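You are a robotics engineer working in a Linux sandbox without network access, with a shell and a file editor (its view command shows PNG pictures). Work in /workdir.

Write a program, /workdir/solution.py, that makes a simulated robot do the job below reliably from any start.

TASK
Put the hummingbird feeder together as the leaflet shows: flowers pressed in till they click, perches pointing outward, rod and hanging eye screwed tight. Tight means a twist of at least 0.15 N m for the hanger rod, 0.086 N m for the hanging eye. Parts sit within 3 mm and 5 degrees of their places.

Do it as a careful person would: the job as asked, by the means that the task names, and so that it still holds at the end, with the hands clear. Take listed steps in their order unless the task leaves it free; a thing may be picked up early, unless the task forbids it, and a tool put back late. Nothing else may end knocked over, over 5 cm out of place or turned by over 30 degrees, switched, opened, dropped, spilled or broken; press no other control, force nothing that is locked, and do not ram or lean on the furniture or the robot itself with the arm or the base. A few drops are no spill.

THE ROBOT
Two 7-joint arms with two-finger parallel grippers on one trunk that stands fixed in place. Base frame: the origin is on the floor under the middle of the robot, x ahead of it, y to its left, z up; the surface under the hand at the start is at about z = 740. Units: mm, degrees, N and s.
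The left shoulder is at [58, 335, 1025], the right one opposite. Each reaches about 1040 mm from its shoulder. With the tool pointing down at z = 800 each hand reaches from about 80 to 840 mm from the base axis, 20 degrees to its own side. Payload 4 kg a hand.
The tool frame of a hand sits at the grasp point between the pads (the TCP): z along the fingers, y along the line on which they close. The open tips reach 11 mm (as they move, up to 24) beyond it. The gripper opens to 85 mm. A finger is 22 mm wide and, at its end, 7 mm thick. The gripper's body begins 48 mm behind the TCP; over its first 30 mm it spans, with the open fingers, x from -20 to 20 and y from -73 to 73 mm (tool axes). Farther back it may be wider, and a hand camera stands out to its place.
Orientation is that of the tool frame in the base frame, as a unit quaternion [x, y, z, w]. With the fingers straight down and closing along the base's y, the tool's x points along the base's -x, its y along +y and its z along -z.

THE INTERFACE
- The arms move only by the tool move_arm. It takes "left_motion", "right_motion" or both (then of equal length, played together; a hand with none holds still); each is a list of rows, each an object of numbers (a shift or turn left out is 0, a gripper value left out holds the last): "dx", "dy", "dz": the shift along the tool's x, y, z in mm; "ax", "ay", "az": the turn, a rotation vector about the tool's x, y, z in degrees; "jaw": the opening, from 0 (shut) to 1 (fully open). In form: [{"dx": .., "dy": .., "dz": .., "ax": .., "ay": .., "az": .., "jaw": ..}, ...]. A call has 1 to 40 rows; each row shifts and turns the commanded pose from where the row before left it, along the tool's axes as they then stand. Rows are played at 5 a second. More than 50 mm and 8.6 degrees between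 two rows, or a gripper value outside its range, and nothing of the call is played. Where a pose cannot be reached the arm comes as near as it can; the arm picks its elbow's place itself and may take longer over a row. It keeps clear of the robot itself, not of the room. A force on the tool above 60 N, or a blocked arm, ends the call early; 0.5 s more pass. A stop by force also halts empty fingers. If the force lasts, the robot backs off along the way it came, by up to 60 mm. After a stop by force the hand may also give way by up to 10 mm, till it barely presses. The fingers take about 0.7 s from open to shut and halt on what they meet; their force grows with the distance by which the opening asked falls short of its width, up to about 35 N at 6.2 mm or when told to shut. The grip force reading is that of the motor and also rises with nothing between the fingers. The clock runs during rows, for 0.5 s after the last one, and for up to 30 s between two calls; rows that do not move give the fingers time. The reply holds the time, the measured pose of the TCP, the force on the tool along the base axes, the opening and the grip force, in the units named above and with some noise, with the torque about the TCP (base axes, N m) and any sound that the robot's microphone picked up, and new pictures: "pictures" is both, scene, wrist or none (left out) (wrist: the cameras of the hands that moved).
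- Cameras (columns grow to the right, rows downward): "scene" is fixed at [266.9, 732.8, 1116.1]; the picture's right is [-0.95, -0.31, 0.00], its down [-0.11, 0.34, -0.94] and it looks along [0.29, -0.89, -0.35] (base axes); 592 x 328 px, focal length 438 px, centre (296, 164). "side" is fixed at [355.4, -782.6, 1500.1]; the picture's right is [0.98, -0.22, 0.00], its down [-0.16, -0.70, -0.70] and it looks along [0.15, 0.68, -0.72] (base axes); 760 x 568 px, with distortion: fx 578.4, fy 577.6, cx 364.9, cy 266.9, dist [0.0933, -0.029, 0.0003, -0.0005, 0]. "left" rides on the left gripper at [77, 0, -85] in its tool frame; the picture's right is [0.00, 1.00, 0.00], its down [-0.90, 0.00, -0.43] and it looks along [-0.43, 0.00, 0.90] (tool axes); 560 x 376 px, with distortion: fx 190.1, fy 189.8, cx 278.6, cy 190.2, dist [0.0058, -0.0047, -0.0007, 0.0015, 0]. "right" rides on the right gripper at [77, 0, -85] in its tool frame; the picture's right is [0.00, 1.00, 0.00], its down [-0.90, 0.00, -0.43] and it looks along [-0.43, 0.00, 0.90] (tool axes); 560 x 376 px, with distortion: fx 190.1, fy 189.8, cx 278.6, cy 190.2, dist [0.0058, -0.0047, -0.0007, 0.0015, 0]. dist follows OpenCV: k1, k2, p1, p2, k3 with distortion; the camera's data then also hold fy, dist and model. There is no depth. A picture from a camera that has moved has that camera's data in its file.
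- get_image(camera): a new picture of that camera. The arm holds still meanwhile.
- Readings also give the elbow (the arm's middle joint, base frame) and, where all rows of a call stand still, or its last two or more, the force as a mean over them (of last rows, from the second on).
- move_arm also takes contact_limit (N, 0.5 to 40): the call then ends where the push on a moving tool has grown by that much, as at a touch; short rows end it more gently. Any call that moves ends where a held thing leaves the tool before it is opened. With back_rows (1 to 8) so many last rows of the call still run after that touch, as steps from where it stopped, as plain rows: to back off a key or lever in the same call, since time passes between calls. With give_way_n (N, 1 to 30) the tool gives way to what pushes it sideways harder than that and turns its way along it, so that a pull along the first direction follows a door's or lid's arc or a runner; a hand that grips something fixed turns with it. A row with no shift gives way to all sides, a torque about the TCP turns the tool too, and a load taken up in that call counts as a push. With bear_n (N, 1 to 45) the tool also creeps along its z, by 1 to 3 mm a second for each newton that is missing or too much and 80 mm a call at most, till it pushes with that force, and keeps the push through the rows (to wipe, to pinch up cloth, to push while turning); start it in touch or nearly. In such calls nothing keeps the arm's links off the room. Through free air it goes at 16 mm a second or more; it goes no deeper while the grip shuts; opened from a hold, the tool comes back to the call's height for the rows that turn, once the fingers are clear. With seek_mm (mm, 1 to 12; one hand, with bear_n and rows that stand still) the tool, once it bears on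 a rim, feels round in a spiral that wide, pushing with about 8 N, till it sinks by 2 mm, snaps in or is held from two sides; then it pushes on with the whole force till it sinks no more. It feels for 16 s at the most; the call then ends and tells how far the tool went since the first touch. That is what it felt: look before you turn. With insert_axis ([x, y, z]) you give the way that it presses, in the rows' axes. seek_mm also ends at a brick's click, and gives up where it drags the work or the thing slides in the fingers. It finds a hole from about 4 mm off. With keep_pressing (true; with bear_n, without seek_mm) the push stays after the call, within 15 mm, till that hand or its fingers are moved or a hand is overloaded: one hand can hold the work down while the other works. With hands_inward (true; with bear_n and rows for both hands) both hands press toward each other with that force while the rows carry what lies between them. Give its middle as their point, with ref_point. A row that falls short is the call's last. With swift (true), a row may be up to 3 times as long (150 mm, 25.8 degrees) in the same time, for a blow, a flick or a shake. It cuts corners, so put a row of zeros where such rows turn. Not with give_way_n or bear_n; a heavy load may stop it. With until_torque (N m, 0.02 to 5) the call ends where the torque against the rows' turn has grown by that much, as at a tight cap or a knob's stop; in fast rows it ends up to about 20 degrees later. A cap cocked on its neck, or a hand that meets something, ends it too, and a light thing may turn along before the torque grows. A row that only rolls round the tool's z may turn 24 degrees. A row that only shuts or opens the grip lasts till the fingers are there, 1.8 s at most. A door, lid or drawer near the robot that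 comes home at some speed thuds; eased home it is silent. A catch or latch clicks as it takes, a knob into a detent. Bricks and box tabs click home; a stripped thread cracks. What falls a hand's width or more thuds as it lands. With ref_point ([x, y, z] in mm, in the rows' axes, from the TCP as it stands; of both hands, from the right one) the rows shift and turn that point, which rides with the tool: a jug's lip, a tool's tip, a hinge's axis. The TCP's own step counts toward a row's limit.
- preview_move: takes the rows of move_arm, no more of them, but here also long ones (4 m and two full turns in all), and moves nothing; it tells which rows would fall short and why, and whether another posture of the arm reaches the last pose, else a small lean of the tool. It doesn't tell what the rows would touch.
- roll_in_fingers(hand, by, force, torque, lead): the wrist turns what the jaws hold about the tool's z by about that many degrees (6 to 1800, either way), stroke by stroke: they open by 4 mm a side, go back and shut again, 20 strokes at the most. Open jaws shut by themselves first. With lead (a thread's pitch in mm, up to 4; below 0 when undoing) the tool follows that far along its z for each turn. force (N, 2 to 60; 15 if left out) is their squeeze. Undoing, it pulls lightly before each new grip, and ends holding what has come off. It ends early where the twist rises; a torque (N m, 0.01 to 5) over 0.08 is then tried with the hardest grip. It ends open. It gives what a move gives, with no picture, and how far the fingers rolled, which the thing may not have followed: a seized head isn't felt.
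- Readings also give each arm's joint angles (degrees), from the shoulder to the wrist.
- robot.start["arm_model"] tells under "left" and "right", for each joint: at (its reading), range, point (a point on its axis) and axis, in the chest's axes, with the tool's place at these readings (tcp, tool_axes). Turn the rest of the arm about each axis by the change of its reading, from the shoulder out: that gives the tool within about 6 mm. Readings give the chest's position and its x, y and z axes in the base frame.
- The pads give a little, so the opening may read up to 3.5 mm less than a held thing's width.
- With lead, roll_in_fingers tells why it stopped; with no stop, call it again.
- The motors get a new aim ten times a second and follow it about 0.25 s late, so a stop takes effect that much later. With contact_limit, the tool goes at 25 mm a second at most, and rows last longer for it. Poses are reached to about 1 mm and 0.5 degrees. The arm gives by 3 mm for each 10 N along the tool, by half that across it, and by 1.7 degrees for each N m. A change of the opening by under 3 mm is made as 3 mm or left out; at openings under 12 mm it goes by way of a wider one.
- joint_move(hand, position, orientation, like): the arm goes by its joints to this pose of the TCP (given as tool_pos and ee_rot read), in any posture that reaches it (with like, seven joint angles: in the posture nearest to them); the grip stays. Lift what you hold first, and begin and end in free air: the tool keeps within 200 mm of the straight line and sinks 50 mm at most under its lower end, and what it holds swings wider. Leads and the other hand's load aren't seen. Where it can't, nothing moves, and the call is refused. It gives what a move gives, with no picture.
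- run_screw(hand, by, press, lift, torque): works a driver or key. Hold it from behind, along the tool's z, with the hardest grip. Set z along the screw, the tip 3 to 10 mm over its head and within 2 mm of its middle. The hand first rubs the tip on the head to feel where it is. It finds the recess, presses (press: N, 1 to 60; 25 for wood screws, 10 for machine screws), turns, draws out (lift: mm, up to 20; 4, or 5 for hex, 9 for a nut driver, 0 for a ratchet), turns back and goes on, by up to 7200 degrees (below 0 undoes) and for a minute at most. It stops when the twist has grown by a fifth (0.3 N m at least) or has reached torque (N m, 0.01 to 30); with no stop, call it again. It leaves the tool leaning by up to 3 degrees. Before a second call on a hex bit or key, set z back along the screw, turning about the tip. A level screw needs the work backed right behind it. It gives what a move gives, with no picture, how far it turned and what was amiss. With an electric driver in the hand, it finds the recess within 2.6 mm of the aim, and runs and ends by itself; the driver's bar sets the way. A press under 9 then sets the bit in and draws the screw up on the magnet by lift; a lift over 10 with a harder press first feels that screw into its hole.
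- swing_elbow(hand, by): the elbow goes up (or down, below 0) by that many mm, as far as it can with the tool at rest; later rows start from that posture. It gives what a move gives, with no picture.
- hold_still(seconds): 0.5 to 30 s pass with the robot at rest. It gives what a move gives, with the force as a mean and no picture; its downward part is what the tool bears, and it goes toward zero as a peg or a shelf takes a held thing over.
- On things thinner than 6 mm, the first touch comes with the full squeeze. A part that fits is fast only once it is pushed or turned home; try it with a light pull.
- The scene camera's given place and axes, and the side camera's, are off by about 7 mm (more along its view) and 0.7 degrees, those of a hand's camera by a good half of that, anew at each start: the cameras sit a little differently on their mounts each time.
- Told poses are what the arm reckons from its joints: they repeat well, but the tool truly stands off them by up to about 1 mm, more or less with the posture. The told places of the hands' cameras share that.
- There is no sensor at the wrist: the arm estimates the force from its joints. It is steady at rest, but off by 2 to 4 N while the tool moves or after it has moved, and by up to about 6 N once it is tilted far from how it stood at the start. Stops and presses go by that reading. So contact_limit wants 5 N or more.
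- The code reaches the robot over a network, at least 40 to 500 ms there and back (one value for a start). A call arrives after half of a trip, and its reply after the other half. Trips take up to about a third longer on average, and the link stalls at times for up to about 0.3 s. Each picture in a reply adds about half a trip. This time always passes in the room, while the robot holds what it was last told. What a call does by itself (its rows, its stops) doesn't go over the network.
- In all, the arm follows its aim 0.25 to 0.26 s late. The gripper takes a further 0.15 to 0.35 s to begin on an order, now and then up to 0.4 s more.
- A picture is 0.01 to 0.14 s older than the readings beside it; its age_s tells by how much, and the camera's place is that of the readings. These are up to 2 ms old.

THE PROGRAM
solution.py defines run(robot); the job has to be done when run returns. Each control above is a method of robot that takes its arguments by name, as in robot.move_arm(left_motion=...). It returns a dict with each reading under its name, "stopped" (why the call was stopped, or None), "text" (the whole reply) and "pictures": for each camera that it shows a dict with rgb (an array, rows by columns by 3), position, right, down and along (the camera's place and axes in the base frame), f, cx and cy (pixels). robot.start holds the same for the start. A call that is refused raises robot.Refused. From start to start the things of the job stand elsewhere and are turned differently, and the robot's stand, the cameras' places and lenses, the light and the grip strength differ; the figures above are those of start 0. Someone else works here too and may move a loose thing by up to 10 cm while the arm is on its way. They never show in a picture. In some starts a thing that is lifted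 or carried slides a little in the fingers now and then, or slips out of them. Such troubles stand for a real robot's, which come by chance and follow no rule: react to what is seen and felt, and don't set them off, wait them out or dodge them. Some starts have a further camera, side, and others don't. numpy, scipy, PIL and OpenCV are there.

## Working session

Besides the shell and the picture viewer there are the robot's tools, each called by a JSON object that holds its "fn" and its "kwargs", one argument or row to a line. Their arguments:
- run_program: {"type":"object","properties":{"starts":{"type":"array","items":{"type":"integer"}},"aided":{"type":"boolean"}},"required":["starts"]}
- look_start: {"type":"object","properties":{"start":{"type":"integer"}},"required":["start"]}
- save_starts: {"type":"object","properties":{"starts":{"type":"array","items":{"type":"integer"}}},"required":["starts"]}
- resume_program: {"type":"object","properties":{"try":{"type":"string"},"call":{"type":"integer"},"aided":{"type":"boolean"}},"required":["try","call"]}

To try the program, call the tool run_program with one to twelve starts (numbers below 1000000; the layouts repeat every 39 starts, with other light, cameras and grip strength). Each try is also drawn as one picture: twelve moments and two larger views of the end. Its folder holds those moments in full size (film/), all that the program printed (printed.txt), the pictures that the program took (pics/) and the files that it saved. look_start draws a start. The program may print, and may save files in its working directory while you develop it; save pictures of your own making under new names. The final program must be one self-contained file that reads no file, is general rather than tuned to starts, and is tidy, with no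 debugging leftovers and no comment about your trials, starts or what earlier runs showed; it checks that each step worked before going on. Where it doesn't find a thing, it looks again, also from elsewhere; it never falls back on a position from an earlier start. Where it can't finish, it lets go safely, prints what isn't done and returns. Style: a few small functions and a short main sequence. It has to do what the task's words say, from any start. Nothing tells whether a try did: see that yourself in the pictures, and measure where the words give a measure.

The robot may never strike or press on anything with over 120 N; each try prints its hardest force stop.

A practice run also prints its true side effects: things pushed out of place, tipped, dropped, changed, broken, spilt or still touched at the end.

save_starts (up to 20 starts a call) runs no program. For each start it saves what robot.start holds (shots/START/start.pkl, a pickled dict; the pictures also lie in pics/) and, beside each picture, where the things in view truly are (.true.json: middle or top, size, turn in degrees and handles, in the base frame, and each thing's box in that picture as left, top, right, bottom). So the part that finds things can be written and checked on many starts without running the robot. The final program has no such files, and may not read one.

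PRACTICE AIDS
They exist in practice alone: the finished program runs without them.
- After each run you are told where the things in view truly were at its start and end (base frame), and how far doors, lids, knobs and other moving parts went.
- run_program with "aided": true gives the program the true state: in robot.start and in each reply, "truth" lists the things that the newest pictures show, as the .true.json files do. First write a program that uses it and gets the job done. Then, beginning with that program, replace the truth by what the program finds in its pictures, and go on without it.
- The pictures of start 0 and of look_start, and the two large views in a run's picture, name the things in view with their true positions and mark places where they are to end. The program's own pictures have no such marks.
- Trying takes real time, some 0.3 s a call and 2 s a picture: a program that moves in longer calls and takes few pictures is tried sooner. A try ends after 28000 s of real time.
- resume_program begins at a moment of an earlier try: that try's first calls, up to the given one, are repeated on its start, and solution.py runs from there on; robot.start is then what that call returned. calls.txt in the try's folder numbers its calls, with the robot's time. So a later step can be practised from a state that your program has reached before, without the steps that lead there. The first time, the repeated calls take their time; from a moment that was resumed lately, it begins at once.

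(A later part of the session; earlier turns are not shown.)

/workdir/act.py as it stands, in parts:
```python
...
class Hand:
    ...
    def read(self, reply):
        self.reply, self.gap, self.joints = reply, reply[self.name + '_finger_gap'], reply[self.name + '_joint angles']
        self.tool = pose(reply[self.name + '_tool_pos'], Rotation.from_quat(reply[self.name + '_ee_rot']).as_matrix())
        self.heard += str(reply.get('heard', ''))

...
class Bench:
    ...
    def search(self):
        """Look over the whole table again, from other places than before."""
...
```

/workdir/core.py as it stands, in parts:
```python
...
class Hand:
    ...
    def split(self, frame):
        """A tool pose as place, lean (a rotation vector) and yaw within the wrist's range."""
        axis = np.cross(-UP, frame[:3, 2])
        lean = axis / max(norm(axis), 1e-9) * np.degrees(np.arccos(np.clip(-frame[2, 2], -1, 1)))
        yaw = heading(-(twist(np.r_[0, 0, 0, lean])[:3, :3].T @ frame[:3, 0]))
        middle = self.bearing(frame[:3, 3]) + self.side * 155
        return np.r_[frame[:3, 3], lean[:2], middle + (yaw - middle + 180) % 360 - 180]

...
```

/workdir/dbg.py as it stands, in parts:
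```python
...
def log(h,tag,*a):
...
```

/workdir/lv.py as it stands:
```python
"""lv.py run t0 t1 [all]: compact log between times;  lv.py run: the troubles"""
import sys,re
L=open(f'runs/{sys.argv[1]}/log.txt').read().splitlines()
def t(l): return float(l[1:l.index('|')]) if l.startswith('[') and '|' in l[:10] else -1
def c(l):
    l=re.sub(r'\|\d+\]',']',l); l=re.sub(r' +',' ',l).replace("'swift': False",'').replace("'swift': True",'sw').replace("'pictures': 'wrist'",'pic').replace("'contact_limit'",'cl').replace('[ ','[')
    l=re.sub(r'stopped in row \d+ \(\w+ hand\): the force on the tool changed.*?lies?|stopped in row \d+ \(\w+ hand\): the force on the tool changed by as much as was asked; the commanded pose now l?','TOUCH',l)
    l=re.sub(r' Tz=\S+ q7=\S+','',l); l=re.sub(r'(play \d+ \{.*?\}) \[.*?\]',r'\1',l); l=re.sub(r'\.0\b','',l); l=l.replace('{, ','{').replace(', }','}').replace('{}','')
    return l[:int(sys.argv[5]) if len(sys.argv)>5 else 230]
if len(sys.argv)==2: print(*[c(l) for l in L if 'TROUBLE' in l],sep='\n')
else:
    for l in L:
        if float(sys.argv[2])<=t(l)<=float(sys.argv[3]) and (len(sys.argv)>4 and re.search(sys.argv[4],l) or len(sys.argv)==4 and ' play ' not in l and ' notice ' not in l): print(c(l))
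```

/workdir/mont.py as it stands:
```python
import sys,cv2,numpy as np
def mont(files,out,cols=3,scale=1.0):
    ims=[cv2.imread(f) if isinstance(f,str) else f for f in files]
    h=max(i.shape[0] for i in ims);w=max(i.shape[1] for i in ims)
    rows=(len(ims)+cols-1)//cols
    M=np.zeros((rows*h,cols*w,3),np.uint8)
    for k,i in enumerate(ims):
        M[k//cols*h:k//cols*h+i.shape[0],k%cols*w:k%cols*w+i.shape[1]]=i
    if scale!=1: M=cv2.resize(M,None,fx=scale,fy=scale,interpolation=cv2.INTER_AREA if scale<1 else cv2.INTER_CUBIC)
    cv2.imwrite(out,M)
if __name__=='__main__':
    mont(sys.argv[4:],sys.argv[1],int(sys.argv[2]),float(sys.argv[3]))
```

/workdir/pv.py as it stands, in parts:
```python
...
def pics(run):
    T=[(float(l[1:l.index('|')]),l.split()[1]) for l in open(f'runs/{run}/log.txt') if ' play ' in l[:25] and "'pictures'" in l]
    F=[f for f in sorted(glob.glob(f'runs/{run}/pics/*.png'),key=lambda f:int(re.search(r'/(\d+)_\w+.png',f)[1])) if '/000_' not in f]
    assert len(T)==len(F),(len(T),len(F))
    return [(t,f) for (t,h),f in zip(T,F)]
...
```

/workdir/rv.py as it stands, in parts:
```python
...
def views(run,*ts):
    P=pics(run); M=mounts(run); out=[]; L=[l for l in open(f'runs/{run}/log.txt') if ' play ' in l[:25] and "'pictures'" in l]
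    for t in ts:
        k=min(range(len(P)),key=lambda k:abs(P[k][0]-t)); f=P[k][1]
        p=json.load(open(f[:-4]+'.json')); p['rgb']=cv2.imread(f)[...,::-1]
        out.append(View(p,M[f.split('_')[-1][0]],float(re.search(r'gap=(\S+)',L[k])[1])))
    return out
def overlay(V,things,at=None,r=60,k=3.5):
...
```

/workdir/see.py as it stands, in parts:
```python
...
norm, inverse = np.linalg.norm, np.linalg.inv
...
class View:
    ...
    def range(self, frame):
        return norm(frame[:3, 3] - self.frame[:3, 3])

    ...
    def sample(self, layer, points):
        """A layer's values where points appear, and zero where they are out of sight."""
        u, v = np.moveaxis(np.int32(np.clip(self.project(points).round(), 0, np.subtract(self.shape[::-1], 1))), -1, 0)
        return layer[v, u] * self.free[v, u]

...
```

```bash
cd /workdir && python lv.py 028_start42 410 760 'DROP|TROUB|plan|make|move|site|notice' 330 ; echo; python lv.py 028_start36 1000 1700 'DROP|TROUB|plan|make|move|site' 260
```

```text
[418.5] r TROUBLE a part slipped out of the fingers 
[425] r notice [moat[623.1 240.3 740. ] y-2 t0 s0.99; washer[719. 301.8 740. ] y-2 t0 s0.88; rod[719. 144.4 740. ] y1 t0 s0.90; washer[596.9 12.5 752.9] y41 t90 s0.43; perch[486.5 -628.6 740. ] y7 t0 s0.93; perch[553.8 -300.6 740. ] y-49 t0 s0.90; perch[708.7 -184.9 740. ] y-114 t0 s0.90; eye[757.2 -420.4 751.7] y103 t90 s0.73; 
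[425] r plan None
[464.7] r notice [moat[622.9 240.4 740. ] y1 t0 s0.92; perch[482. -132.6 740. ] y89 t0 s0.85; perch[708.5 -184.7 740. ] y-113 t0 s0.91; perch[486.5 -629.1 740. ] y7 t0 s0.79; perch[553.6 -300.7 740. ] y-49 t0 s0.79; washer[719. 301.8 740. ] y-1 t0 s0.88; washer[804.1 -210.1 752.9] y54 t90 s0.42; rod[719.2 144.5 740. ] y9 t0 s0.8
[464.7] r plan None
[464.7] r make way [flower[900.5 -303. 752.7] y-3 t90 s0.76] eye[757.5 -420.3 751.7] y102 t90 s0.65
[464.7] r plan cost 3.5 right eye[757.5 -420.3 751.7] y102 t90 s0.65 w23.4 hc0 lean 5 roll 160 -> [324. 65. 752.] t90 ground MID [778. -416. 752.] TRUTH [([779, -416, 752], 102, 90)]
[497.5] r notice [moat[622.9 240.4 740. ] y1 t0 s0.92; perch[482. -132.6 740. ] y89 t0 s0.85; perch[486.5 -629.1 740. ] y7 t0 s0.79; washer[719. 301.8 740. ] y-1 t0 s0.88; washer[804.1 -210.1 752.9] y54 t90 s0.42; rod[719.2 144.5 740. ] y9 t0 s0.87; flower[900.5 -303. 752.7] y-3 t90 s0.76; perch[708.3 -184.7 740. ] y-113 t0 s0.9
[497.5] r plan cost 1.5 right eye[757.3 -420.3 751.7] y102 t90 s0.70 w23.4 hc0 lean 5 roll 160 -> [324. 65. 752.] t90 ground MID [777. -416. 752.] TRUTH [([779, -416, 752], 102, 90)]
[511.7] r TROUBLE a part slipped out of the fingers 
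[517.7] r notice [moat[622.9 240.4 740. ] y1 t0 s0.92; perch[482. -132.6 740. ] y89 t0 s0.85; perch[486.5 -629.1 740. ] y7 t0 s0.79; washer[719. 301.8 740. ] y-1 t0 s0.88; washer[804.1 -210.1 752.9] y54 t90 s0.42; rod[719.2 144.5 740. ] y9 t0 s0.87; flower[900.5 -303. 752.7] y-3 t90 s0.76; perch[553.6 -300.5 740. ] y-49 t0 s0.79
[517.7] r plan None
[574.7] r notice [moat[623.1 240.4 740. ] y-2 t0 s0.92; perch[482. -132.5 740. ] y89 t0 s0.84; perch[708.6 -184.7 740. ] y-114 t0 s0.89; perch[553.5 -300.4 740. ] y-49 t0 s0.85; perch[486.5 -628.6 740. ] y7 t0 s0.72; washer[719. 302.1 740. ] y1 t0 s0.83; flower[899. -300.3 752.7] y-2 t90 s0.70; rod[719.1 145.7 740. ] y5 t0 s0.92
[574.7] r plan None
[574.7] r make way [flower[899. -300.3 752.7] y-2 t90 s0.70] perch[708.6 -184.7 740. ] y-114 t0 s0.89
[574.7] r plan cost 2.6 right perch[708.6 -184.7 740. ] y-114 t0 s0.89 w16 hc0 lean 0 roll 127 -> [290. 100. 740.] t0 ground MID [709. -185. 748.] TRUTH [([702, -199, 748], -113, 0)]
[607.3] r notice [moat[623.1 240.4 740. ] y-2 t0 s0.92; perch[486.5 -628.6 740. ] y7 t0 s0.72; washer[719. 302.1 740. ] y1 t0 s0.83; rod[719.1 145.7 740. ] y5 t0 s0.92; eye[632.7 -283.7 751.6] y129 t89 s0.64; perch[708.7 -184.7 740. ] y-114 t0 s0.86; perch[553.5 -300.5 740. ] y-49 t0 s0.79; perch[482.1 -132.6 740. ] y89 t0 s0.85
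[607.3] r plan cost 0.6 right perch[708.7 -184.7 740. ] y-114 t0 s0.86 w16 hc0 lean 0 roll 127 -> [290. 100. 740.] t0 ground MID [709. -185. 748.] TRUTH [([702, -199, 748], -113, 0)]
[623.8] r TROUBLE found no way to take the flower 
[632.6] r notice [moat[623.1 240.4 740. ] y-2 t0 s0.92; perch[486.5 -628.6 740. ] y7 t0 s0.72; washer[719. 302.1 740. ] y1 t0 s0.83; rod[719.1 145.7 740. ] y5 t0 s0.92; eye[632.7 -283.7 751.6] y129 t89 s0.64; perch[553.5 -300.5 740. ] y-49 t0 s0.79; perch[482.1 -132.6 740. ] y89 t0 s0.85; flower[901.1 -303.6 752.7] y-5 t90 s0.45
[632.6] r plan None
[692] r notice [moat[623. 240.4 740. ] y-3 t0 s0.93; perch[481.8 -132.5 740. ] y89 t0 s0.85; perch[290.4 101.6 740. ] y-53 t0 s0.73; perch[553.6 -300.5 740. ] y-49 t0 s0.79; perch[486.5 -629. 740. ] y7 t0 s0.76; washer[719.2 301.8 740. ] y0 t0 s0.85; washer[798.5 -206.4 752.9] y56 t90 s0.51; flower[900.6 -303. 752.7] y-5 t90 s0.
[692] r plan None
[692] r make way [flower[900.6 -303. 752.7] y-5 t90 s0.66] eye[632.6 -283.5 751.7] y129 t90 s0.74
[692] r plan cost 2.9 right eye[632.6 -283.5 751.7] y129 t90 s0.74 w28 hc0 lean 5 roll 149 -> [613. -160. 752.] t90 ground MID [649. -270. 752.] TRUTH [([650, -270, 752], 129, 90)]
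[728.5] r notice [moat[623. 240.4 740. ] y-3 t0 s0.93; perch[290.4 101.6 740. ] y-53 t0 s0.73; perch[486.5 -629. 740. ] y7 t0 s0.76; washer[719.2 301.8 740. ] y0 t0 s0.85; washer[798.5 -206.4 752.9] y56 t90 s0.51; flower[900.6 -303. 752.7] y-5 t90 s0.66; rod[719.2 144.6 740. ] y4 t0 s0.88; perch[481.7 -132.6 740. ] y89 t0 s0.85;
[728.5] r plan cost 1.4 right eye[632.4 -283.7 752.4] y130 t90 s0.70 w28 hc0 lean 5 roll 144 -> [594. -153. 752.] t90 ground MID [648. -270. 752.] TRUTH [([650, -270, 752], 129, 90)]
[743.4] r TROUBLE found no way to take the flower 
[749.9] r notice [moat[623. 240.4 740. ] y-3 t0 s0.93; perch[290.4 101.6 740. ] y-53 t0 s0.73; perch[486.5 -629. 740. ] y7 t0 s0.76; washer[719.2 301.8 740. ] y0 t0 s0.85; washer[798.5 -206.4 752.9] y56 t90 s0.51; flower[900.6 -303. 752.7] y-5 t90 s0.66; rod[719.2 144.6 740. ] y4 t0 s0.88; perch[553.4 -300.6 740. ] y-49 t0 s0.81
[749.9] r plan None

[1003.4] r TROUBLE a part slipped out of the fingers 
[1009.7] r plan cost 2 right eye[435.5 -28.7 740. ] y38 t0 s0.73 w4.2 hc0 lean 0 roll 181 -> [361. -211. 926.] t0 seat MID [435. -29. 761.] TRUTH [([436, -30, 761], -142, 0)]
[1014.7] r plan cost 1.4 right eye[435.7 -29. 740. ] y38 t0 s0.80 w4.2 hc0 lean 0 roll 180 -> [361. -211. 926.] t0 seat MID [436. -29. 761.] TRUTH [([436, -30, 761], -142, 0)]
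[1026.8] r DROPPED eye
[1026.8] r TROUBLE a part slipped out of the fingers 
[1034.2] r plan None
[1088.2] r plan None
[1088.2] r make way [] bowl[359.8 -211.8 740. ] y-75 t0 s1.00
[1088.2] r site [359.77 -211.78 740. ] -11.44 [480. -40. 740.] 135.81
[1088.2] r move feeder cost 1.6 right feeder[359.8 -211.8 740. ] y-75 t0 s1.00 w6 hc0 lean 0 roll 97 -> [480. -40. 740.] t0 ground
[1121.1] r TROUBLE found no way to take the eye 
[1127.9] r plan cost 5.9 right eye[577. 21.7 740. ] y66 t0 s0.68 w4.2 hc0 lean 0 roll 148 -> [477. -39. 926.] t0 seat MID [577. 22. 761.] TRUTH []
[1134.1] r plan None
[1187.6] r plan None
[1187.6] r make way [eye[538.1 -14.1 779.8] y64 t0 s0.61] cover[477.6 -39.6 769. ] y-85 t0 s1.00
[1187.6] r site [477.64 -39.64 740. ] 2.45 [340. 120. 740.] 135.78
[1187.6] r move feeder cost 2.4 right feeder[477.6 -39.6 740. ] y-85 t0 s1.00 w6 hc0 lean 0 roll 120 -> [340. 120. 740.] t0 ground
[1222.1] r TROUBLE found no way to take the eye 
[1228.2] r plan None
[1272.6] r plan None
[1272.6] r make way [eye[375.2 171.3 779.8] y90 t0 s0.66] cover[334. 119. 769.] y-57 t0 s1.00
[1272.6] r site [334.05 119.01 740. ] 2.45 [350. -90. 740.] 135.81
[1272.6] r move feeder cost 2 left feeder[334. 119. 740.] y-57 t0 s1.00 w6 hc0 lean 0 roll 102 -> [350. -90. 740.] t0 ground
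[1305.4] l TROUBLE found no way to take the eye 
[1312.2] l plan None
[1360.6] r plan None
[1360.6] r make way [eye[394.8 -64.5 779.8] y72 t0 s0.62] cover[339.1 -99.2 769. ] y-76 t0 s1.00
[1360.6] r site [339.11 -99.19 740. ] 2.45 [350. 110. 740.] 135.81
[1360.6] r move feeder cost 2.1 right feeder[339.1 -99.2 740. ] y-76 t0 s1.00 w6 hc0 lean 0 roll 116 -> [350. 110. 740.] t0 ground
[1396.4] r TROUBLE found no way to take the eye 
[1403.5] r plan cost 6.1 right eye[398.9 207.7 740. ] y94 t0 s0.62 w4.2 hc0 lean 0 roll 143 -> [345. 110. 926.] t0 seat MID [399. 208. 761.] TRUTH []
[1409.7] r plan None
[1462.2] r plan None
[1462.2] r make way [eye[385.2 159.5 779.8] y93 t0 s0.64] cover[344.2 108.1 769. ] y-57 t0 s1.00
[1462.2] r site [344.18 108.15 740. ] 2.45 [510. -20. 740.] 135.81
[1462.2] r move feeder cost 2.1 left feeder[344.2 108.1 740. ] y-57 t0 s1.00 w6 hc0 lean 0 roll 102 -> [510. -20. 740.] t0 ground
[1499.3] l TROUBLE found no way to take the eye 
[1506.3] l plan None
[1544.3] r plan None
[1544.3] r make way [eye[545.3 21.8 779.8] y96 t0 s0.54] bowl[506.7 -28.8 740. ] y-56 t0 s1.00
[1544.3] r site [506.69 -28.77 740. ] 2.45 [340. 100. 740.] 135.79
[1544.3] r move feeder cost 2.5 right feeder[506.7 -28.8 740. ] y-56 t0 s1.00 w6 hc0 lean 0 roll 120 -> [340. 100. 740.] t0 ground
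[1578.7] r TROUBLE found no way to take the eye 
[1585.2] r plan cost 28 right eye[325.2 181.6 754. ] y-88 t90 s0.48 w28 hc2 lean 5 roll 110 -> [502. -150. 752.] t90 ground MID [310. 196. 754.] TRUTH []
[1603.2] r plan cost 27 right eye[347.7 161.1 781. ] y124 t1 s0.57 w28 hc5.9 lean 24 roll 200 -> [540. 160. 740.] t0 ground MID [348. 161. 802.] TRUTH [([347, 161, 801], -57, 0)]
[1613.3] r plan cost 27 right eye[347.4 161.4 781. ] y123 t1 s0.74 w28 hc5.9 lean 24 roll 201 -> [540. 160. 740.] t0 ground MID [347. 161. 802.] TRUTH [([347, 161, 801], -57, 0)]
[1631.5] r plan cost 2 right eye[540. 160. 740.] y80 t0 s1.00 w4.2 hc0 lean 0 roll 146 -> [340. 97. 926.] t0 seat MID [540. 160. 761.] TRUTH [([541, 160, 761], 81, 0)]
[1636.2] r plan cost 2.2 right eye[540.8 161.9 740. ] y80 t0 s0.79 w4.2 hc0 lean 0 roll 146 -> [340. 97. 926.] t0 seat MID [541. 162. 761.] TRUTH [([541, 160, 761], 81, 0)]
```

```bash
cd /workdir && cat > t28.py <<'E'
import re,glob,numpy as np
for f in sorted(glob.glob('runs/02[0-8]_*/log.txt')+glob.glob('runs/01[0-9]_*/log.txt')):
    L=open(f).read().splitlines()
    feeder=None;part=None
    for i,l in enumerate(L):
        m=re.search(r'refit \[.*?\] \S+ \[\s*(\S+)\s+(\S+?)\s*\]',l)
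        if m: feeder=np.array([float(m[1]),float(m[2])])
        m=re.search(r' plan cost \S+ \w+ (\w+)\[\s*(\S+)\s+(\S+)',l)
        if m: part=m[1]; org=np.array([float(m[2]),float(m[3])])
        if 'left the tool' in l or ('play' in l and 'left the' in l) or (' play ' in l and i+1<len(L) and 'slipped' in L[i+1]):
            p=np.array([float(x) for x in re.search(r' p=\[(.*?)\]',l)[1].split()])
            t=float(l[1:l.index('|')]); tp=float(L[i-1][1:L[i-1].index('|')]) if L[i-1].startswith('[') else -1
            print(f[5:-8],t,part,'dt',round(t-tp,1),'z',p[2].round(),'from pick',np.linalg.norm(p[:2]-org).round(),'to feeder',None if feeder is None else np.linalg.norm(p[:2]-feeder).round(), re.search(r'play (\d+)',l)[1], re.search(r'row (\d+)',l) and re.search(r'row (\d+)',l)[1])
E
python t28.py
```

```text
017_start10 219.1 perch dt 3.2 z 860.0 from pick 316.0 to feeder None 19 12
020_start13 361.8 rod dt 1.4 z 953.0 from pick 2.0 to feeder 292.0 27 5
020_start13 670.9 eye dt 3.9 z 797.0 from pick 49.0 to feeder 495.0 25 5
023_start10 150.4 flower dt 3.3 z 847.0 from pick 427.0 to feeder 105.0 19 14
023_start16 685.9 eye dt 2.7 z 993.0 from pick 61.0 to feeder 193.0 26 11
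023_start19 104.9 cover dt 2.2 z 860.0 from pick 186.0 to feeder None 10 7
023_start24 115.5 flower dt 2.1 z 858.0 from pick 142.0 to feeder 41.0 12 7
023_start24 367.0 washer dt 1.8 z 859.0 from pick 18.0 to feeder 223.0 12 5
025_start21 264.9 flower dt 4.9 z 778.0 from pick 172.0 to feeder 189.0 18 18
025_start21 667.7 rod dt 1.7 z 952.0 from pick 6.0 to feeder 353.0 28 5
027_start57 265.3 perch dt 2.0 z 847.0 from pick 171.0 to feeder 209.0 12 8
027_start72 85.9 bowl dt 2.0 z 816.0 from pick 132.0 to feeder None 9 8
027_start72 164.6 flower dt 2.1 z 847.0 from pick 148.0 to feeder 318.0 17 7
027_start72 524.6 flower dt 3.6 z 854.0 from pick 482.0 to feeder 145.0 21 15
027_start76 390.4 perch dt 3.2 z 848.0 from pick 294.0 to feeder 416.0 20 10
028_start35 157.6 flower dt 2.8 z 858.0 from pick 341.0 to feeder 258.0 21 11
028_start35 591.6 flower dt 4.7 z 864.0 from pick 290.0 to feeder 116.0 30 21
028_start36 575.3 rod dt 4.1 z 817.0 from pick 87.0 to feeder 310.0 25 17
028_start36 1003.4 eye dt 5.7 z 994.0 from pick 234.0 to feeder 171.0 39 24
028_start40 670.5 rod dt 4.7 z 952.0 from pick 361.0 to feeder 96.0 27 21
028_start40 1012.7 eye dt 1.7 z 788.0 from pick 46.0 to feeder 321.0 15 5
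028_start42 418.5 flower dt 4.1 z 807.0 from pick 198.0 to feeder 188.0 28 18
028_start42 511.7 eye dt 3.0 z 818.0 from pick 251.0 to feeder 289.0 24 10
028_start72 161.5 flower dt 3.0 z 848.0 from pick 342.0 to feeder 145.0 18 12
028_start72 469.7 perch dt 2.5 z 848.0 from pick 160.0 to feeder 156.0 18 10
028_start72 676.0 perch dt 2.4 z 814.0 from pick 40.0 to feeder 343.0 29 9
028_start72 1056.4 eye dt 2.0 z 995.0 from pick 14.0 to feeder 330.0 28 7
```

```bash
cd /workdir && cat > t29.py <<'E'
import re,glob,numpy as np
rows=[]
for f in sorted(glob.glob('runs/02[0-8]_*/log.txt')):
    L=open(f).read().splitlines(); part=None; seen=[]
    for i,l in enumerate(L):
        m=re.search(r' plan cost \S+ \w+ (\w+)\[',l)
        if m: part=m[1]
        if 'TROUBLE' in l and 'slipped' in l:
            j=max(k for k in range(i) if ' play ' in L[k]); p=np.array([float(x) for x in re.search(r' p=\[(.*?)\]',L[j])[1].split()])
            # first new thing of that kind noticed afterwards
            old=[np.array([float(x) for x in m[1].split()]) for k in range(i) if ' notice ' in L[k] for m in re.finditer(part+r'\[(.*?)\]',L[k])]
            new=None
            for k in range(i,len(L)):
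                if ' notice ' in L[k]:
                    for m in re.finditer(part+r'\[(.*?)\] y\S+ t(\d+) s([\d.]+)',L[k]):
                        q=np.array([float(x) for x in m[1].split()])
                        if float(m[3])>0.55 and all(np.linalg.norm(q-o)>6 for o in old): new=(q,m[2]);break
                    if new: break
            rows.append((part,p[2].round(),f[5:-8],l[1:l.index('|')],'F' if 'DROPPED' in L[i-1] else 'nat',new and (np.linalg.norm(new[0][:2]-p[:2]).round(),new[0][2],new[1])))
for r in sorted(rows,key=lambda r:r[:2]): print(*r)
E
python t29.py | grep -v "^bowl\|^cover" | sed 's/np.float64//g' | awk '{printf "%s | ", $0; if (NR%2==0) print ""}'; echo; grep -h "not where it stood" runs/02[0-8]_*/log.txt -l; grep -l "not where it stood" runs/02[0-8]_*/log.txt
```

```text
eye 788.0 028_start40 1012.7 nat ((33.0), (751.7), '88') | eye 797.0 020_start13 670.9 nat ((46.0), (751.7), '90') | 
eye 818.0 028_start42 511.7 nat ((65.0), (751.7), '90') | eye 993.0 023_start16 685.9 nat ((168.0), (751.7), '90') | 
eye 994.0 028_start36 1003.4 nat ((28.0), (740.0), '0') | eye 994.0 028_start36 1026.8 F ((17.0), (779.8), '0') | 
eye 995.0 028_start72 1056.4 nat ((61.0), (751.7), '90') | flower 778.0 025_start21 264.9 nat ((79.0), (759.8), '180') | 
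flower 793.0 025_start21 385.4 F ((27.0), (759.8), '180') | flower 807.0 028_start42 418.5 nat ((541.0), (752.7), '90') | 
flower 815.0 028_start36 283.7 F ((79.0), (759.8), '180') | flower 842.0 028_start42 200.0 F ((121.0), (759.8), '180') | 
flower 843.0 025_start21 201.6 F ((194.0), (759.8), '180') | flower 843.0 025_start32 136.2 F ((46.0), (799.6), '180') | 
flower 843.0 028_start42 168.0 F ((320.0), (742.4), '50') | flower 844.0 025_start21 130.2 F ((84.0), (752.7), '90') | 
flower 844.0 025_start25 188.3 F ((61.0), (740.0), '0') | flower 844.0 025_start25 214.0 F ((1.0), (779.8), '0') | 
flower 844.0 025_start26 163.6 F ((104.0), (740.0), '0') | flower 844.0 025_start30 179.1 F ((152.0), (740.0), '0') | 
flower 844.0 025_start32 170.8 F ((2.0), (779.8), '0') | flower 844.0 025_start38 195.3 F ((0.0), (779.8), '0') | 
flower 844.0 028_start23 342.1 F None | flower 846.0 028_start18 231.9 F ((325.0), (742.4), '50') | 
flower 846.0 028_start28 433.8 F ((38.0), (799.6), '180') | flower 846.0 028_start35 543.5 F ((47.0), (794.5), '85') | 
flower 847.0 023_start10 150.4 nat ((250.0), (742.4), '50') | flower 847.0 025_start29 179.1 F ((143.0), (759.8), '180') | 
flower 847.0 027_start72 164.6 nat ((71.0), (759.8), '180') | flower 847.0 028_start26 141.1 F ((383.0), (752.7), '90') | 
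flower 848.0 025_start18 272.6 F ((223.0), (752.7), '90') | flower 848.0 025_start23 208.5 F ((31.0), (740.0), '0') | 
flower 848.0 025_start26 190.6 F ((76.0), (740.0), '0') | flower 848.0 025_start27 175.8 F ((31.0), (759.8), '180') | 
flower 848.0 028_start35 187.2 F ((135.0), (759.8), '180') | flower 848.0 028_start72 161.5 nat ((79.0), (759.8), '180') | 
flower 849.0 028_start72 192.3 F ((101.0), (759.8), '180') | flower 851.0 028_start35 321.9 F ((36.0), (742.4), '50') | 
flower 854.0 025_start23 396.8 F None | flower 854.0 027_start72 524.6 nat ((206.0), (742.1), '48') | 
flower 858.0 023_start24 115.5 nat ((78.0), (742.4), '50') | flower 858.0 025_start18 153.2 F ((42.0), (779.8), '0') | 
flower 858.0 025_start28 158.1 F ((411.0), (752.7), '90') | flower 858.0 025_start30 254.4 F None | 
flower 858.0 028_start28 161.7 F ((91.0), (782.2), '50') | flower 858.0 028_start35 157.6 nat ((30.0), (759.8), '180') | 
flower 862.0 028_start36 249.7 F ((70.0), (752.7), '90') | flower 863.0 025_start21 452.0 F ((137.0), (759.8), '180') | 
flower 864.0 028_start35 591.6 nat None | flower 868.0 025_start31 155.6 F ((63.0), (782.2), '50') | 
flower 868.0 028_start18 163.5 F ((270.0), (742.4), '50') | flower 868.0 028_start26 197.9 F ((116.0), (759.8), '180') | 
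flower 869.0 028_start23 184.2 F ((36.0), (742.4), '50') | flower 869.0 028_start37 204.5 F ((81.0), (740.0), '0') | 
flower 870.0 028_start35 353.8 F ((31.0), (742.4), '50') | moat 981.0 028_start26 993.6 F ((46.0), (740.0), '0') | 
moat 984.0 025_start25 684.7 F ((67.0), (740.0), '0') | perch 796.0 028_start34 500.2 F ((82.0), (740.0), '0') | 
perch 814.0 028_start72 676.0 nat ((54.0), (740.0), '0') | perch 843.0 028_start40 515.5 F ((138.0), (740.0), '0') | 
perch 846.0 025_start28 515.3 F None | perch 847.0 025_start27 420.6 F ((45.0), (740.0), '0') | 
perch 847.0 025_start27 444.2 F ((13.0), (740.0), '0') | perch 847.0 027_start57 265.3 nat ((77.0), (740.0), '0') | 
perch 847.0 028_start34 366.0 F ((52.0), (758.0), '160') | perch 847.0 028_start34 391.7 F ((35.0), (740.0), '0') | 
perch 847.0 028_start37 462.0 F ((72.0), (740.0), '0') | perch 847.0 028_start40 225.6 F ((91.0), (750.0), '90') | 
perch 847.0 028_start72 494.4 F ((50.0), (740.0), '0') | perch 848.0 025_start28 405.9 F ((100.0), (740.0), '0') | 
perch 848.0 025_start29 371.6 F ((40.0), (740.0), '0') | perch 848.0 025_start32 371.8 F ((29.0), (740.0), '0') | 
perch 848.0 027_start76 390.4 nat ((74.0), (740.0), '0') | perch 848.0 028_start28 571.2 F ((24.0), (740.0), '0') | 
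perch 848.0 028_start34 439.1 F ((25.0), (740.0), '0') | perch 848.0 028_start72 469.7 nat ((57.0), (740.0), '0') | 
perch 850.0 025_start32 409.3 F ((49.0), (740.0), '0') | perch 858.0 028_start72 594.7 F ((90.0), (758.0), '160') | 
perch 863.0 028_start18 506.2 F None | perch 872.0 028_start40 537.1 F ((107.0), (740.0), '0') | 
perch 881.0 028_start40 369.7 F ((171.0), (740.0), '0') | rod 787.0 028_start33 425.2 F ((34.0), (753.4), '93') | 
rod 811.0 028_start37 532.9 F ((22.0), (753.4), '93') | rod 817.0 028_start36 575.3 nat ((26.0), (753.4), '93') | 
rod 826.0 028_start37 561.1 F ((26.0), (753.4), '93') | rod 951.0 025_start25 421.3 F ((32.0), (740.0), '0') | 
rod 951.0 028_start33 370.2 F ((15.0), (740.0), '0') | rod 952.0 025_start21 667.7 nat None | 
rod 952.0 028_start23 775.1 F ((96.0), (753.4), '93') | rod 952.0 028_start26 701.7 F ((30.0), (740.0), '0') | 
rod 952.0 028_start33 390.8 F ((91.0), (753.4), '93') | rod 952.0 028_start40 670.5 nat ((53.0), (740.0), '0') | 
rod 953.0 020_start13 361.8 nat None | rod 954.0 028_start23 625.7 F ((313.0), (753.4), '93') | 
washer 859.0 023_start24 367.0 nat None | washer 860.0 028_start72 722.1 F ((80.0), (740.0), '0') | 

runs/027_start73/log.txt
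runs/027_start76/log.txt
runs/028_start37/log.txt
runs/027_start73/log.txt
runs/027_start76/log.txt
runs/028_start37/log.txt
```

```bash
cd /workdir && cat pv.py t20.py t24.py | head -120; python lv.py 028_start18 500 700 'DROP|TROUB|plan|make|move|notice' 420; python lv.py 028_start37 395 440 'TROUB|plan|refit|find f' 220
```

```text
"""pv.py run t t t ...: montage of the hand pictures taken at those times"""
import sys,glob,re,cv2,json,numpy as np
from mont import mont
def pics(run):
    T=[(float(l[1:l.index('|')]),l.split()[1]) for l in open(f'runs/{run}/log.txt') if ' play ' in l[:25] and "'pictures'" in l]
    F=[f for f in sorted(glob.glob(f'runs/{run}/pics/*.png'),key=lambda f:int(re.search(r'/(\d+)_\w+.png',f)[1])) if '/000_' not in f]
    assert len(T)==len(F),(len(T),len(F))
    return [(t,f) for (t,h),f in zip(T,F)]
if __name__=='__main__':
    P=pics(sys.argv[1]); fs=[min(P,key=lambda p:abs(p[0]-float(t)))[1] for t in sys.argv[2:]]; print(fs)
    mont(fs,'v/m.png',2 if len(fs)<5 else 3,1.25 if len(fs)<5 else 1)
from rv import *
from rv import _f
import time
C={'26':('025_start26',(429.4,431.7,433.5),None,(503,-88,749),FLOWER),
'26b':('025_start26',(463.6,465.8,467.7),None,(509,-89,749),FLOWER),
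'26c':('025_start26',(451.2,454),None,(509,-89,749),FLOWER),
'28':('025_start28',(519.1,522.1),None,(653,-67,745),PERCH),
'28b':('025_start28',(530.2,532.8,535.4,538.1,543.4,546,549.7,552.3,555.1,557.9,563.4,566),None,(653,-67,745),PERCH),
'18':('025_start18',(290.3,292.9,295.3,298.3,301.2,304),None,(568,345,750),FLOWER),
'23':('025_start23',(400.2,402.9),None,(208,223,750),FLOWER),
'23b':('025_start23',(409.9,412.4,415,417.7,420.9,423.5),None,(208,223,750),FLOWER),
}
def state(run,t):
    """feeder and mounted things at time t from the log"""
    L=[l for l in open(f'runs/{run}/log.txt') if l.startswith('[') and '|' in l[:10] and float(l[1:l.index('|')])<=t]
    m=re.search(r'\] \S+ \[\s*(\S+)\s+(\S+)\s*\] (\S+)',[l for l in L if ' refit ' in l][-1].split('refit')[1])
    F=pose((float(m[1]),float(m[2]),769),rot('z',float(m[3])))
    K=[Thing(BOWL,F@UNDER_COVER),Thing(COVER,F)]; last=None
    for l in L:
        if ' plan cost' in l and 'seat' in l: last=np.array(re.search(r'-> \[(.*?)\]',l)[1].split(),float)
        for tag,k in ((' pressed ',1),(' perch [',2)):
            if tag in l[:30]:
                s=min(STEPS[k].seats,key=lambda s:norm((F@s)[:3,3]-last)); K.append(Thing(STEPS[k].part,F@s))
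    m=re.search(r'leaflet\[(.*?)\] y(\S+)',[l for l in L if ' notice ' in l][-1])
    return F,K+[Thing(LEAFLET,pose(np.array(m[1].split(),float),rot('z',float(m[2]))))]
if __name__=='__main__':
  import sys
  rows=[]
  for name in sys.argv[1:] or C:
    run,ts,_,at,part=C[name]; at=np.array(at,float)
    V=views(run,*ts); F,K=state(run,ts[-1]); t=time.time()
    T=gather(V,[p for p in LOOSE if p.colour==part.colour],K); T=[th for th in T if norm(th.middle-at)<60]
    print(name,round(time.time()-t,1),F[:2,3],_f(T),[th.middle for th in T])
    V=sorted((v for v in V if v.sample(v.free,at)),key=lambda v:v.range(pose(at)))[:4]
    im=overlay(V,T,at,r=50,k=3) if V else np.zeros((300,300,3),np.uint8); rows.append(np.pad(im,((0,0),(0,1200-im.shape[1]),(0,0))))
  rows+=[rows[0]*0]*(len(rows)%2)
  cv2.imwrite('v/m.png',np.hstack([np.vstack(rows[:len(rows)//2]),np.vstack(rows[len(rows)//2:])]))
from t20 import *
from rv import _f
import sys
run=sys.argv[1]; at=np.array(eval(sys.argv[2]),float); colour=sys.argv[3]; ts=list(map(float,sys.argv[4:]))
V=[v for v in views(run,*ts) if v.sample(v.free,at)]
try: F,K=state(run,ts[-1])
except Exception: K=[]
top=[];bot=[]
T=[t for t in gather(V,[p for p in LOOSE if p.colour==colour],K) if norm(t.middle-at)<60]; print(_f(T))
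for v in V:
    print([_f(t) for t in detect(v,V,colour,LOOSE,K) if norm(t.middle-at)<60])
    top.append(overlay([v],T,at,r=65,k=3)); w=copy(v); w.rgb=v.rgb.copy(); w.rgb[v.patches(colour)>0]=(1.5,0,1.5); bot.append(overlay([w],[],at,r=65,k=3))
cv2.imwrite('v/m.png',np.vstack([np.hstack(top),np.hstack(bot)]))
[506.2] r DROPPED perch
[506.2] r TROUBLE a part slipped out of the fingers 
[512.6] r notice [rod[586.9 353.2 740. ] y-3 t0 s0.86; eye[652.3 -86.1 751.7] y109 t90 s0.75; moat[743.4 343.5 740. ] y-1 t0 s0.91; washer[661.7 351.3 740. ] y-2 t0 s0.84] [leaflet[867.5 -13.5 740. ] y-0 t0 s1.00; rack[546.6 -330.2 740. ] y90 t0 s0.59]
[512.6] r plan None
[559.7] r notice [moat[743. 343. 740.] y-1 t0 s1.02; perch[482.4 -84.7 779.8] y48 t0 s0.47; washer[661.4 351.4 740. ] y-1 t0 s0.90; rod[586.8 352.8 740. ] y0 t0 s0.88; eye[653.7 -85.9 751.7] y109 t90 s0.59] [leaflet[867.5 -13.5 740. ] y-0 t0 s1.00; rack[546.6 -330.2 740. ] y90 t0 s0.59]
[559.7] r plan None
[559.7] r make way [perch[482.4 -84.7 779.8] y48 t0 s0.47] bowl[457.3 -103.6 740. ] y-11 t0 s1.00
[559.7] r move feeder cost 2.2 right feeder[457.3 -103.6 740. ] y-11 t0 s1.00 w6 hc0 lean 0 roll 101 -> [400. 100. 740.] t0 ground
[610.9] r notice [moat[743. 343. 740.] y-1 t0 s1.02; washer[661.4 351.4 740. ] y-1 t0 s0.90; rod[586.8 352.8 740. ] y0 t0 s0.88; eye[653.7 -85.9 751.7] y109 t90 s0.59] [leaflet[867.5 -13.5 740. ] y-0 t0 s1.00; rack[546.6 -330.2 740. ] y90 t0 s0.59]
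[610.9] r TROUBLE found no way to take the perch 
[617.8] r notice [moat[743. 343. 740.] y-1 t0 s1.02; washer[661.4 351.4 740. ] y-1 t0 s0.90; rod[586.8 352.8 740. ] y0 t0 s0.88; eye[653.7 -85.9 751.7] y109 t90 s0.59; perch[419.7 173.4 740. ] y60 t0 s0.40] [leaflet[867.5 -13.5 740. ] y-0 t0 s1.00; rack[546.6 -330.2 740. ] y90 t0 s0.59]
[617.8] r plan None
[660.2] r notice [moat[742.8 343.3 740. ] y-6 t0 s1.00; washer[661.4 351.3 740. ] y-0 t0 s0.88; rod[587.1 353. 740. ] y2 t0 s0.83; eye[652.1 -86.2 751.7] y110 t90 s0.77] [leaflet[867.5 -13.5 740. ] y-0 t0 s1.00; rack[546.6 -330.2 740. ] y90 t0 s0.59]
[660.2] r plan None
[660.2] r make way [] bowl[398.6 101.5 740. ] y0 t0 s1.00
[660.2] r move feeder cost 2.2 left feeder[398.6 101.5 740. ] y0 t0 s1.00 w6 hc0 lean 0 roll 125 -> [340. -100. 740.] t0 ground
[690.3] l notice [moat[742.8 343.3 740. ] y-6 t0 s1.00; washer[661.4 351.3 740. ] y-0 t0 s0.88; rod[587.1 353. 740. ] y2 t0 s0.83; eye[652.1 -86.2 751.7] y110 t90 s0.77] [leaflet[867.5 -13.5 740. ] y-0 t0 s1.00; rack[546.6 -330.2 740. ] y90 t0 s0.59]
[690.3] l TROUBLE found no way to take the perch 
[697.7] l notice [moat[742.8 343.3 740. ] y-6 t0 s1.00; washer[661.4 351.3 740. ] y-0 t0 s0.88; rod[587.1 353. 740. ] y2 t0 s0.83; eye[652.1 -86.2 751.7] y110 t90 s0.77] [leaflet[867.5 -13.5 740. ] y-0 t0 s1.00; rack[546.6 -330.2 740. ] y90 t0 s0.59]
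[697.7] l plan None
[402.2] r plan cost 16.5 right perch[874.8 -520.3 740. ] y-49 t0 s0.89 w16 hc1.5 lean 30 roll 224 -> [554. 95. 780.] t0 seat MID [875. -520. 748.] TRUTH [([885, -532, 748], -49, 0)]
[420.2] r refit [0.54 -0.12 0. 0. 0. 0.8 ] 0.00 [473.54 63.22] -68.30 TRUE cover [474, 64, 783] y21 t0 perch [0, 0, 0, 0] 
[420.2] r TROUBLE the feeder is not where it stood 
[434.6] r find feeder cover[473.8 63.7 769. ] y-69 t0 s0.66 cover[473.5 63.8 769. ] y-69 t0 s1.00
[434.6] r plan cost 26.4 right perch[874.8 -520.3 740. ] y-49 t0 s1.00 w16 hc1.5 lean 30 roll 224 -> [555. 95. 780.] t0 seat MID [875. -520. 748.] TRUTH [([885, -533, 748], -49, 0)]
```

```bash
cd /workdir && python pv.py 028_start18 509.5 512.6 && cp v/m.png v/m1.png && python pv.py 028_start40 374 377.4 && cp v/m.png v/m2.png && python -c "
import cv2,numpy as np
cv2.imwrite('v/m.png',np.vstack([cv2.imread('v/m1.png'),cv2.imread('v/m2.png')]))"; cat rv.py
```

```text
['runs/028_start18/pics/219_right.png', 'runs/028_start18/pics/220_right.png']
['runs/028_start40/pics/185_right.png', 'runs/028_start40/pics/187_right.png']
"""views of a run by time"""
from act import *
import json,re
from pv import pics
np.set_printoptions(precision=2,suppress=True,linewidth=170)
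from dbg import _f
def mounts(run):
    return {l.split()[1]:twist(np.array(re.search(r'mount \[(.*)\]',l)[1].split(),float)) for l in open(f'runs/{run}/log.txt') if ' mount [' in l}
def views(run,*ts):
    P=pics(run); M=mounts(run); out=[]; L=[l for l in open(f'runs/{run}/log.txt') if ' play ' in l[:25] and "'pictures'" in l]
    for t in ts:
        k=min(range(len(P)),key=lambda k:abs(P[k][0]-t)); f=P[k][1]
        p=json.load(open(f[:-4]+'.json')); p['rgb']=cv2.imread(f)[...,::-1]
        out.append(View(p,M[f.split('_')[-1][0]],float(re.search(r'gap=(\S+)',L[k])[1])))
    return out
def overlay(V,things,at=None,r=60,k=3.5):
    ims=[]
    for v in V:
        im=np.uint8(np.clip(v.rgb[...,::-1]*150,0,255)); im=cv2.resize(im,None,fx=k,fy=k,interpolation=cv2.INTER_CUBIC)
        for th in things:
            for p in outline(v,th.part.pieces,th.frame)[1]: cv2.circle(im,(int((p[0]+.5)*k),int((p[1]+.5)*k)),1,(255,255,0),-1)
        R=int(r*k); im=np.pad(im,((R,R),(R,R),(0,0))); p=np.int32(np.clip(v.project(at if at is not None else things[0].middle),0,(559,375))*k)
        ims.append(im[p[1]:p[1]+2*R,p[0]:p[0]+2*R])
    return np.hstack(ims)
def feeder(x,y,yaw,flowers):
    F=pose((x,y,769),rot('z',yaw))
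    return F,[Thing(BOWL,F@UNDER_COVER),Thing(COVER,F)]+[Thing(FLOWER,F@s) for s in STEPS[1].seats if any(norm((F@s)[:2,3]-f)<10 for f in flowers)]
```

View /workdir/v/m.png

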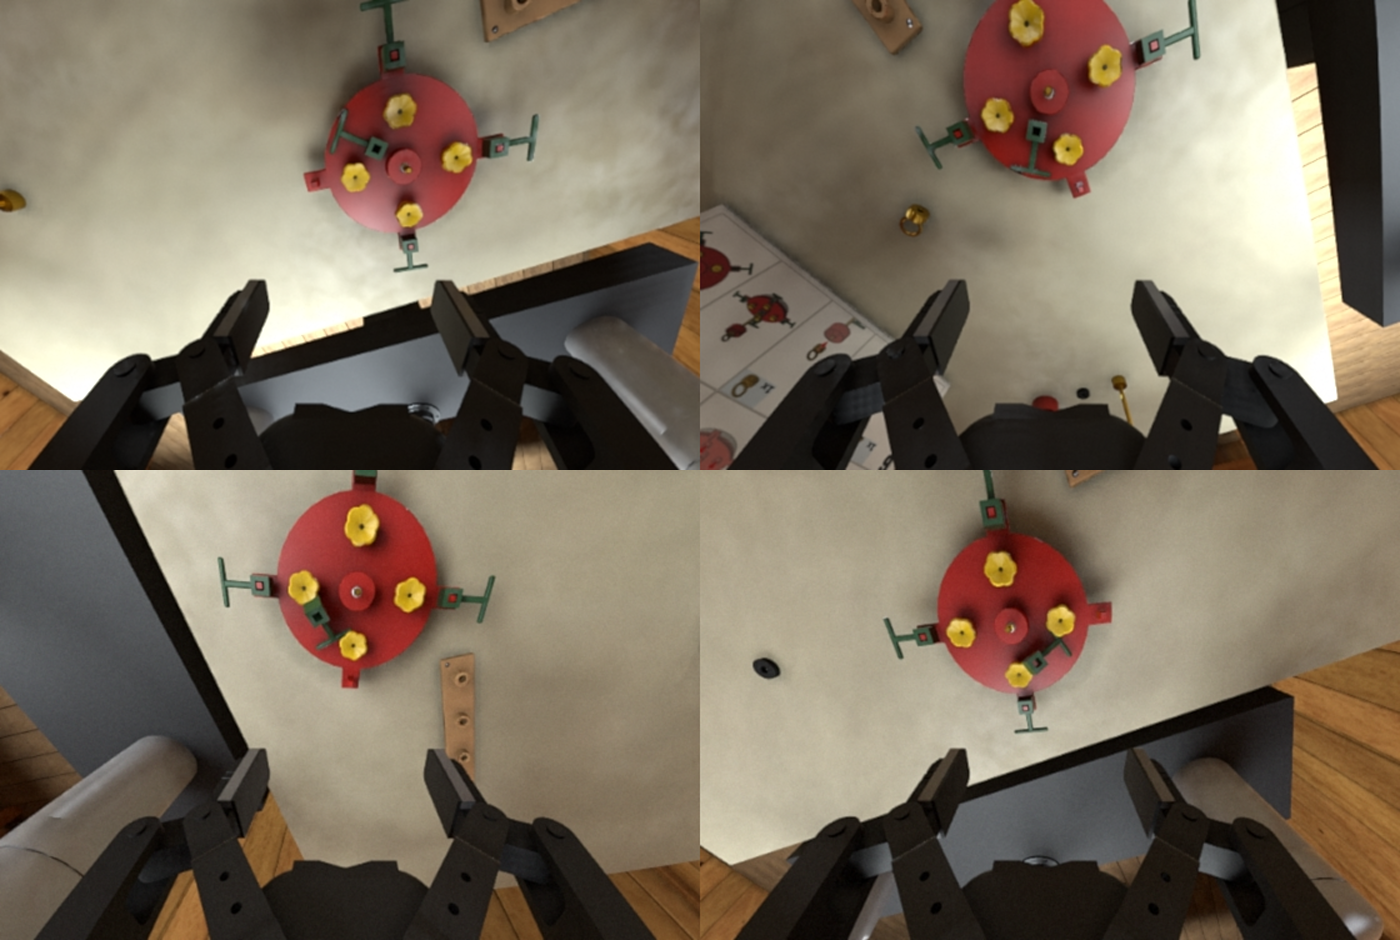

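```bash
cd /workdir && python t24.py 028_start18 485,-70,785 green 509.5 512.6 && cp v/m.png v/m1.png && python t24.py 028_start40 350,-200,785 green 374 377.4 && cp v/m.png v/m2.png && python -c "
import cv2,numpy as np
cv2.imwrite('v/m.png',np.hstack([cv2.imread('v/m1.png'),cv2.imread('v/m2.png')]))"
```

```text
[]
['perch[479.1 -81.3 750. ] y40 t90 s0.27']
['perch[482.3 -85.5 778.3] y46 t173 s0.30']
[]
['perch[ 340.3 -177.9  758. ] y-68 t160 s0.37']
['perch[ 353.1 -172.4  789.8] y-75 t90 s0.33']
```

View /workdir/v/m.png

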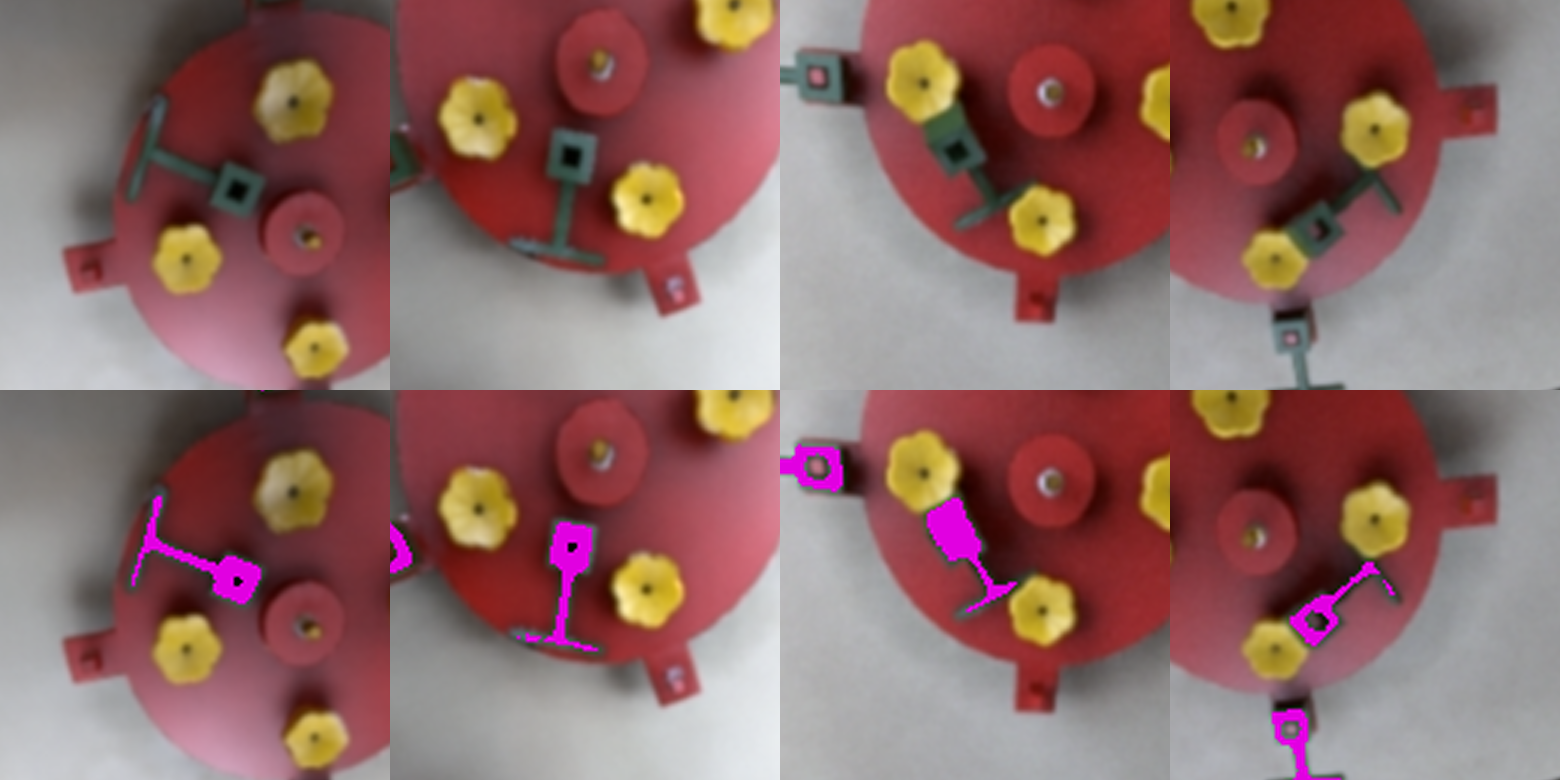

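```bash
cd /workdir && grep " notice " runs/028_start42/log.txt | tail -1 | grep -o "leaflet.*"; python - <<'E'
from rv import *
from rv import _f
P=pics('028_start42'); ts=[t for t,f in P if 425<t<465]; print(ts)
V=[v for v in views('028_start42',*ts) if v.sample(v.free,np.array([899,-313,753.]))]
cv2.imwrite('v/m.png',overlay(V[:4],[],np.array([899,-313,753.]),r=90,k=2))
E
```

```text
leaflet[783.3  -6.5 740. ] y1 t0 s1.00; rack[ 494.8 -381.3  740. ] y90 t0 s0.84]
[433.0, 435.5, 438.0, 440.9, 443.8, 446.8, 450.8, 453.3, 456.1, 458.9, 461.8, 464.7]
```

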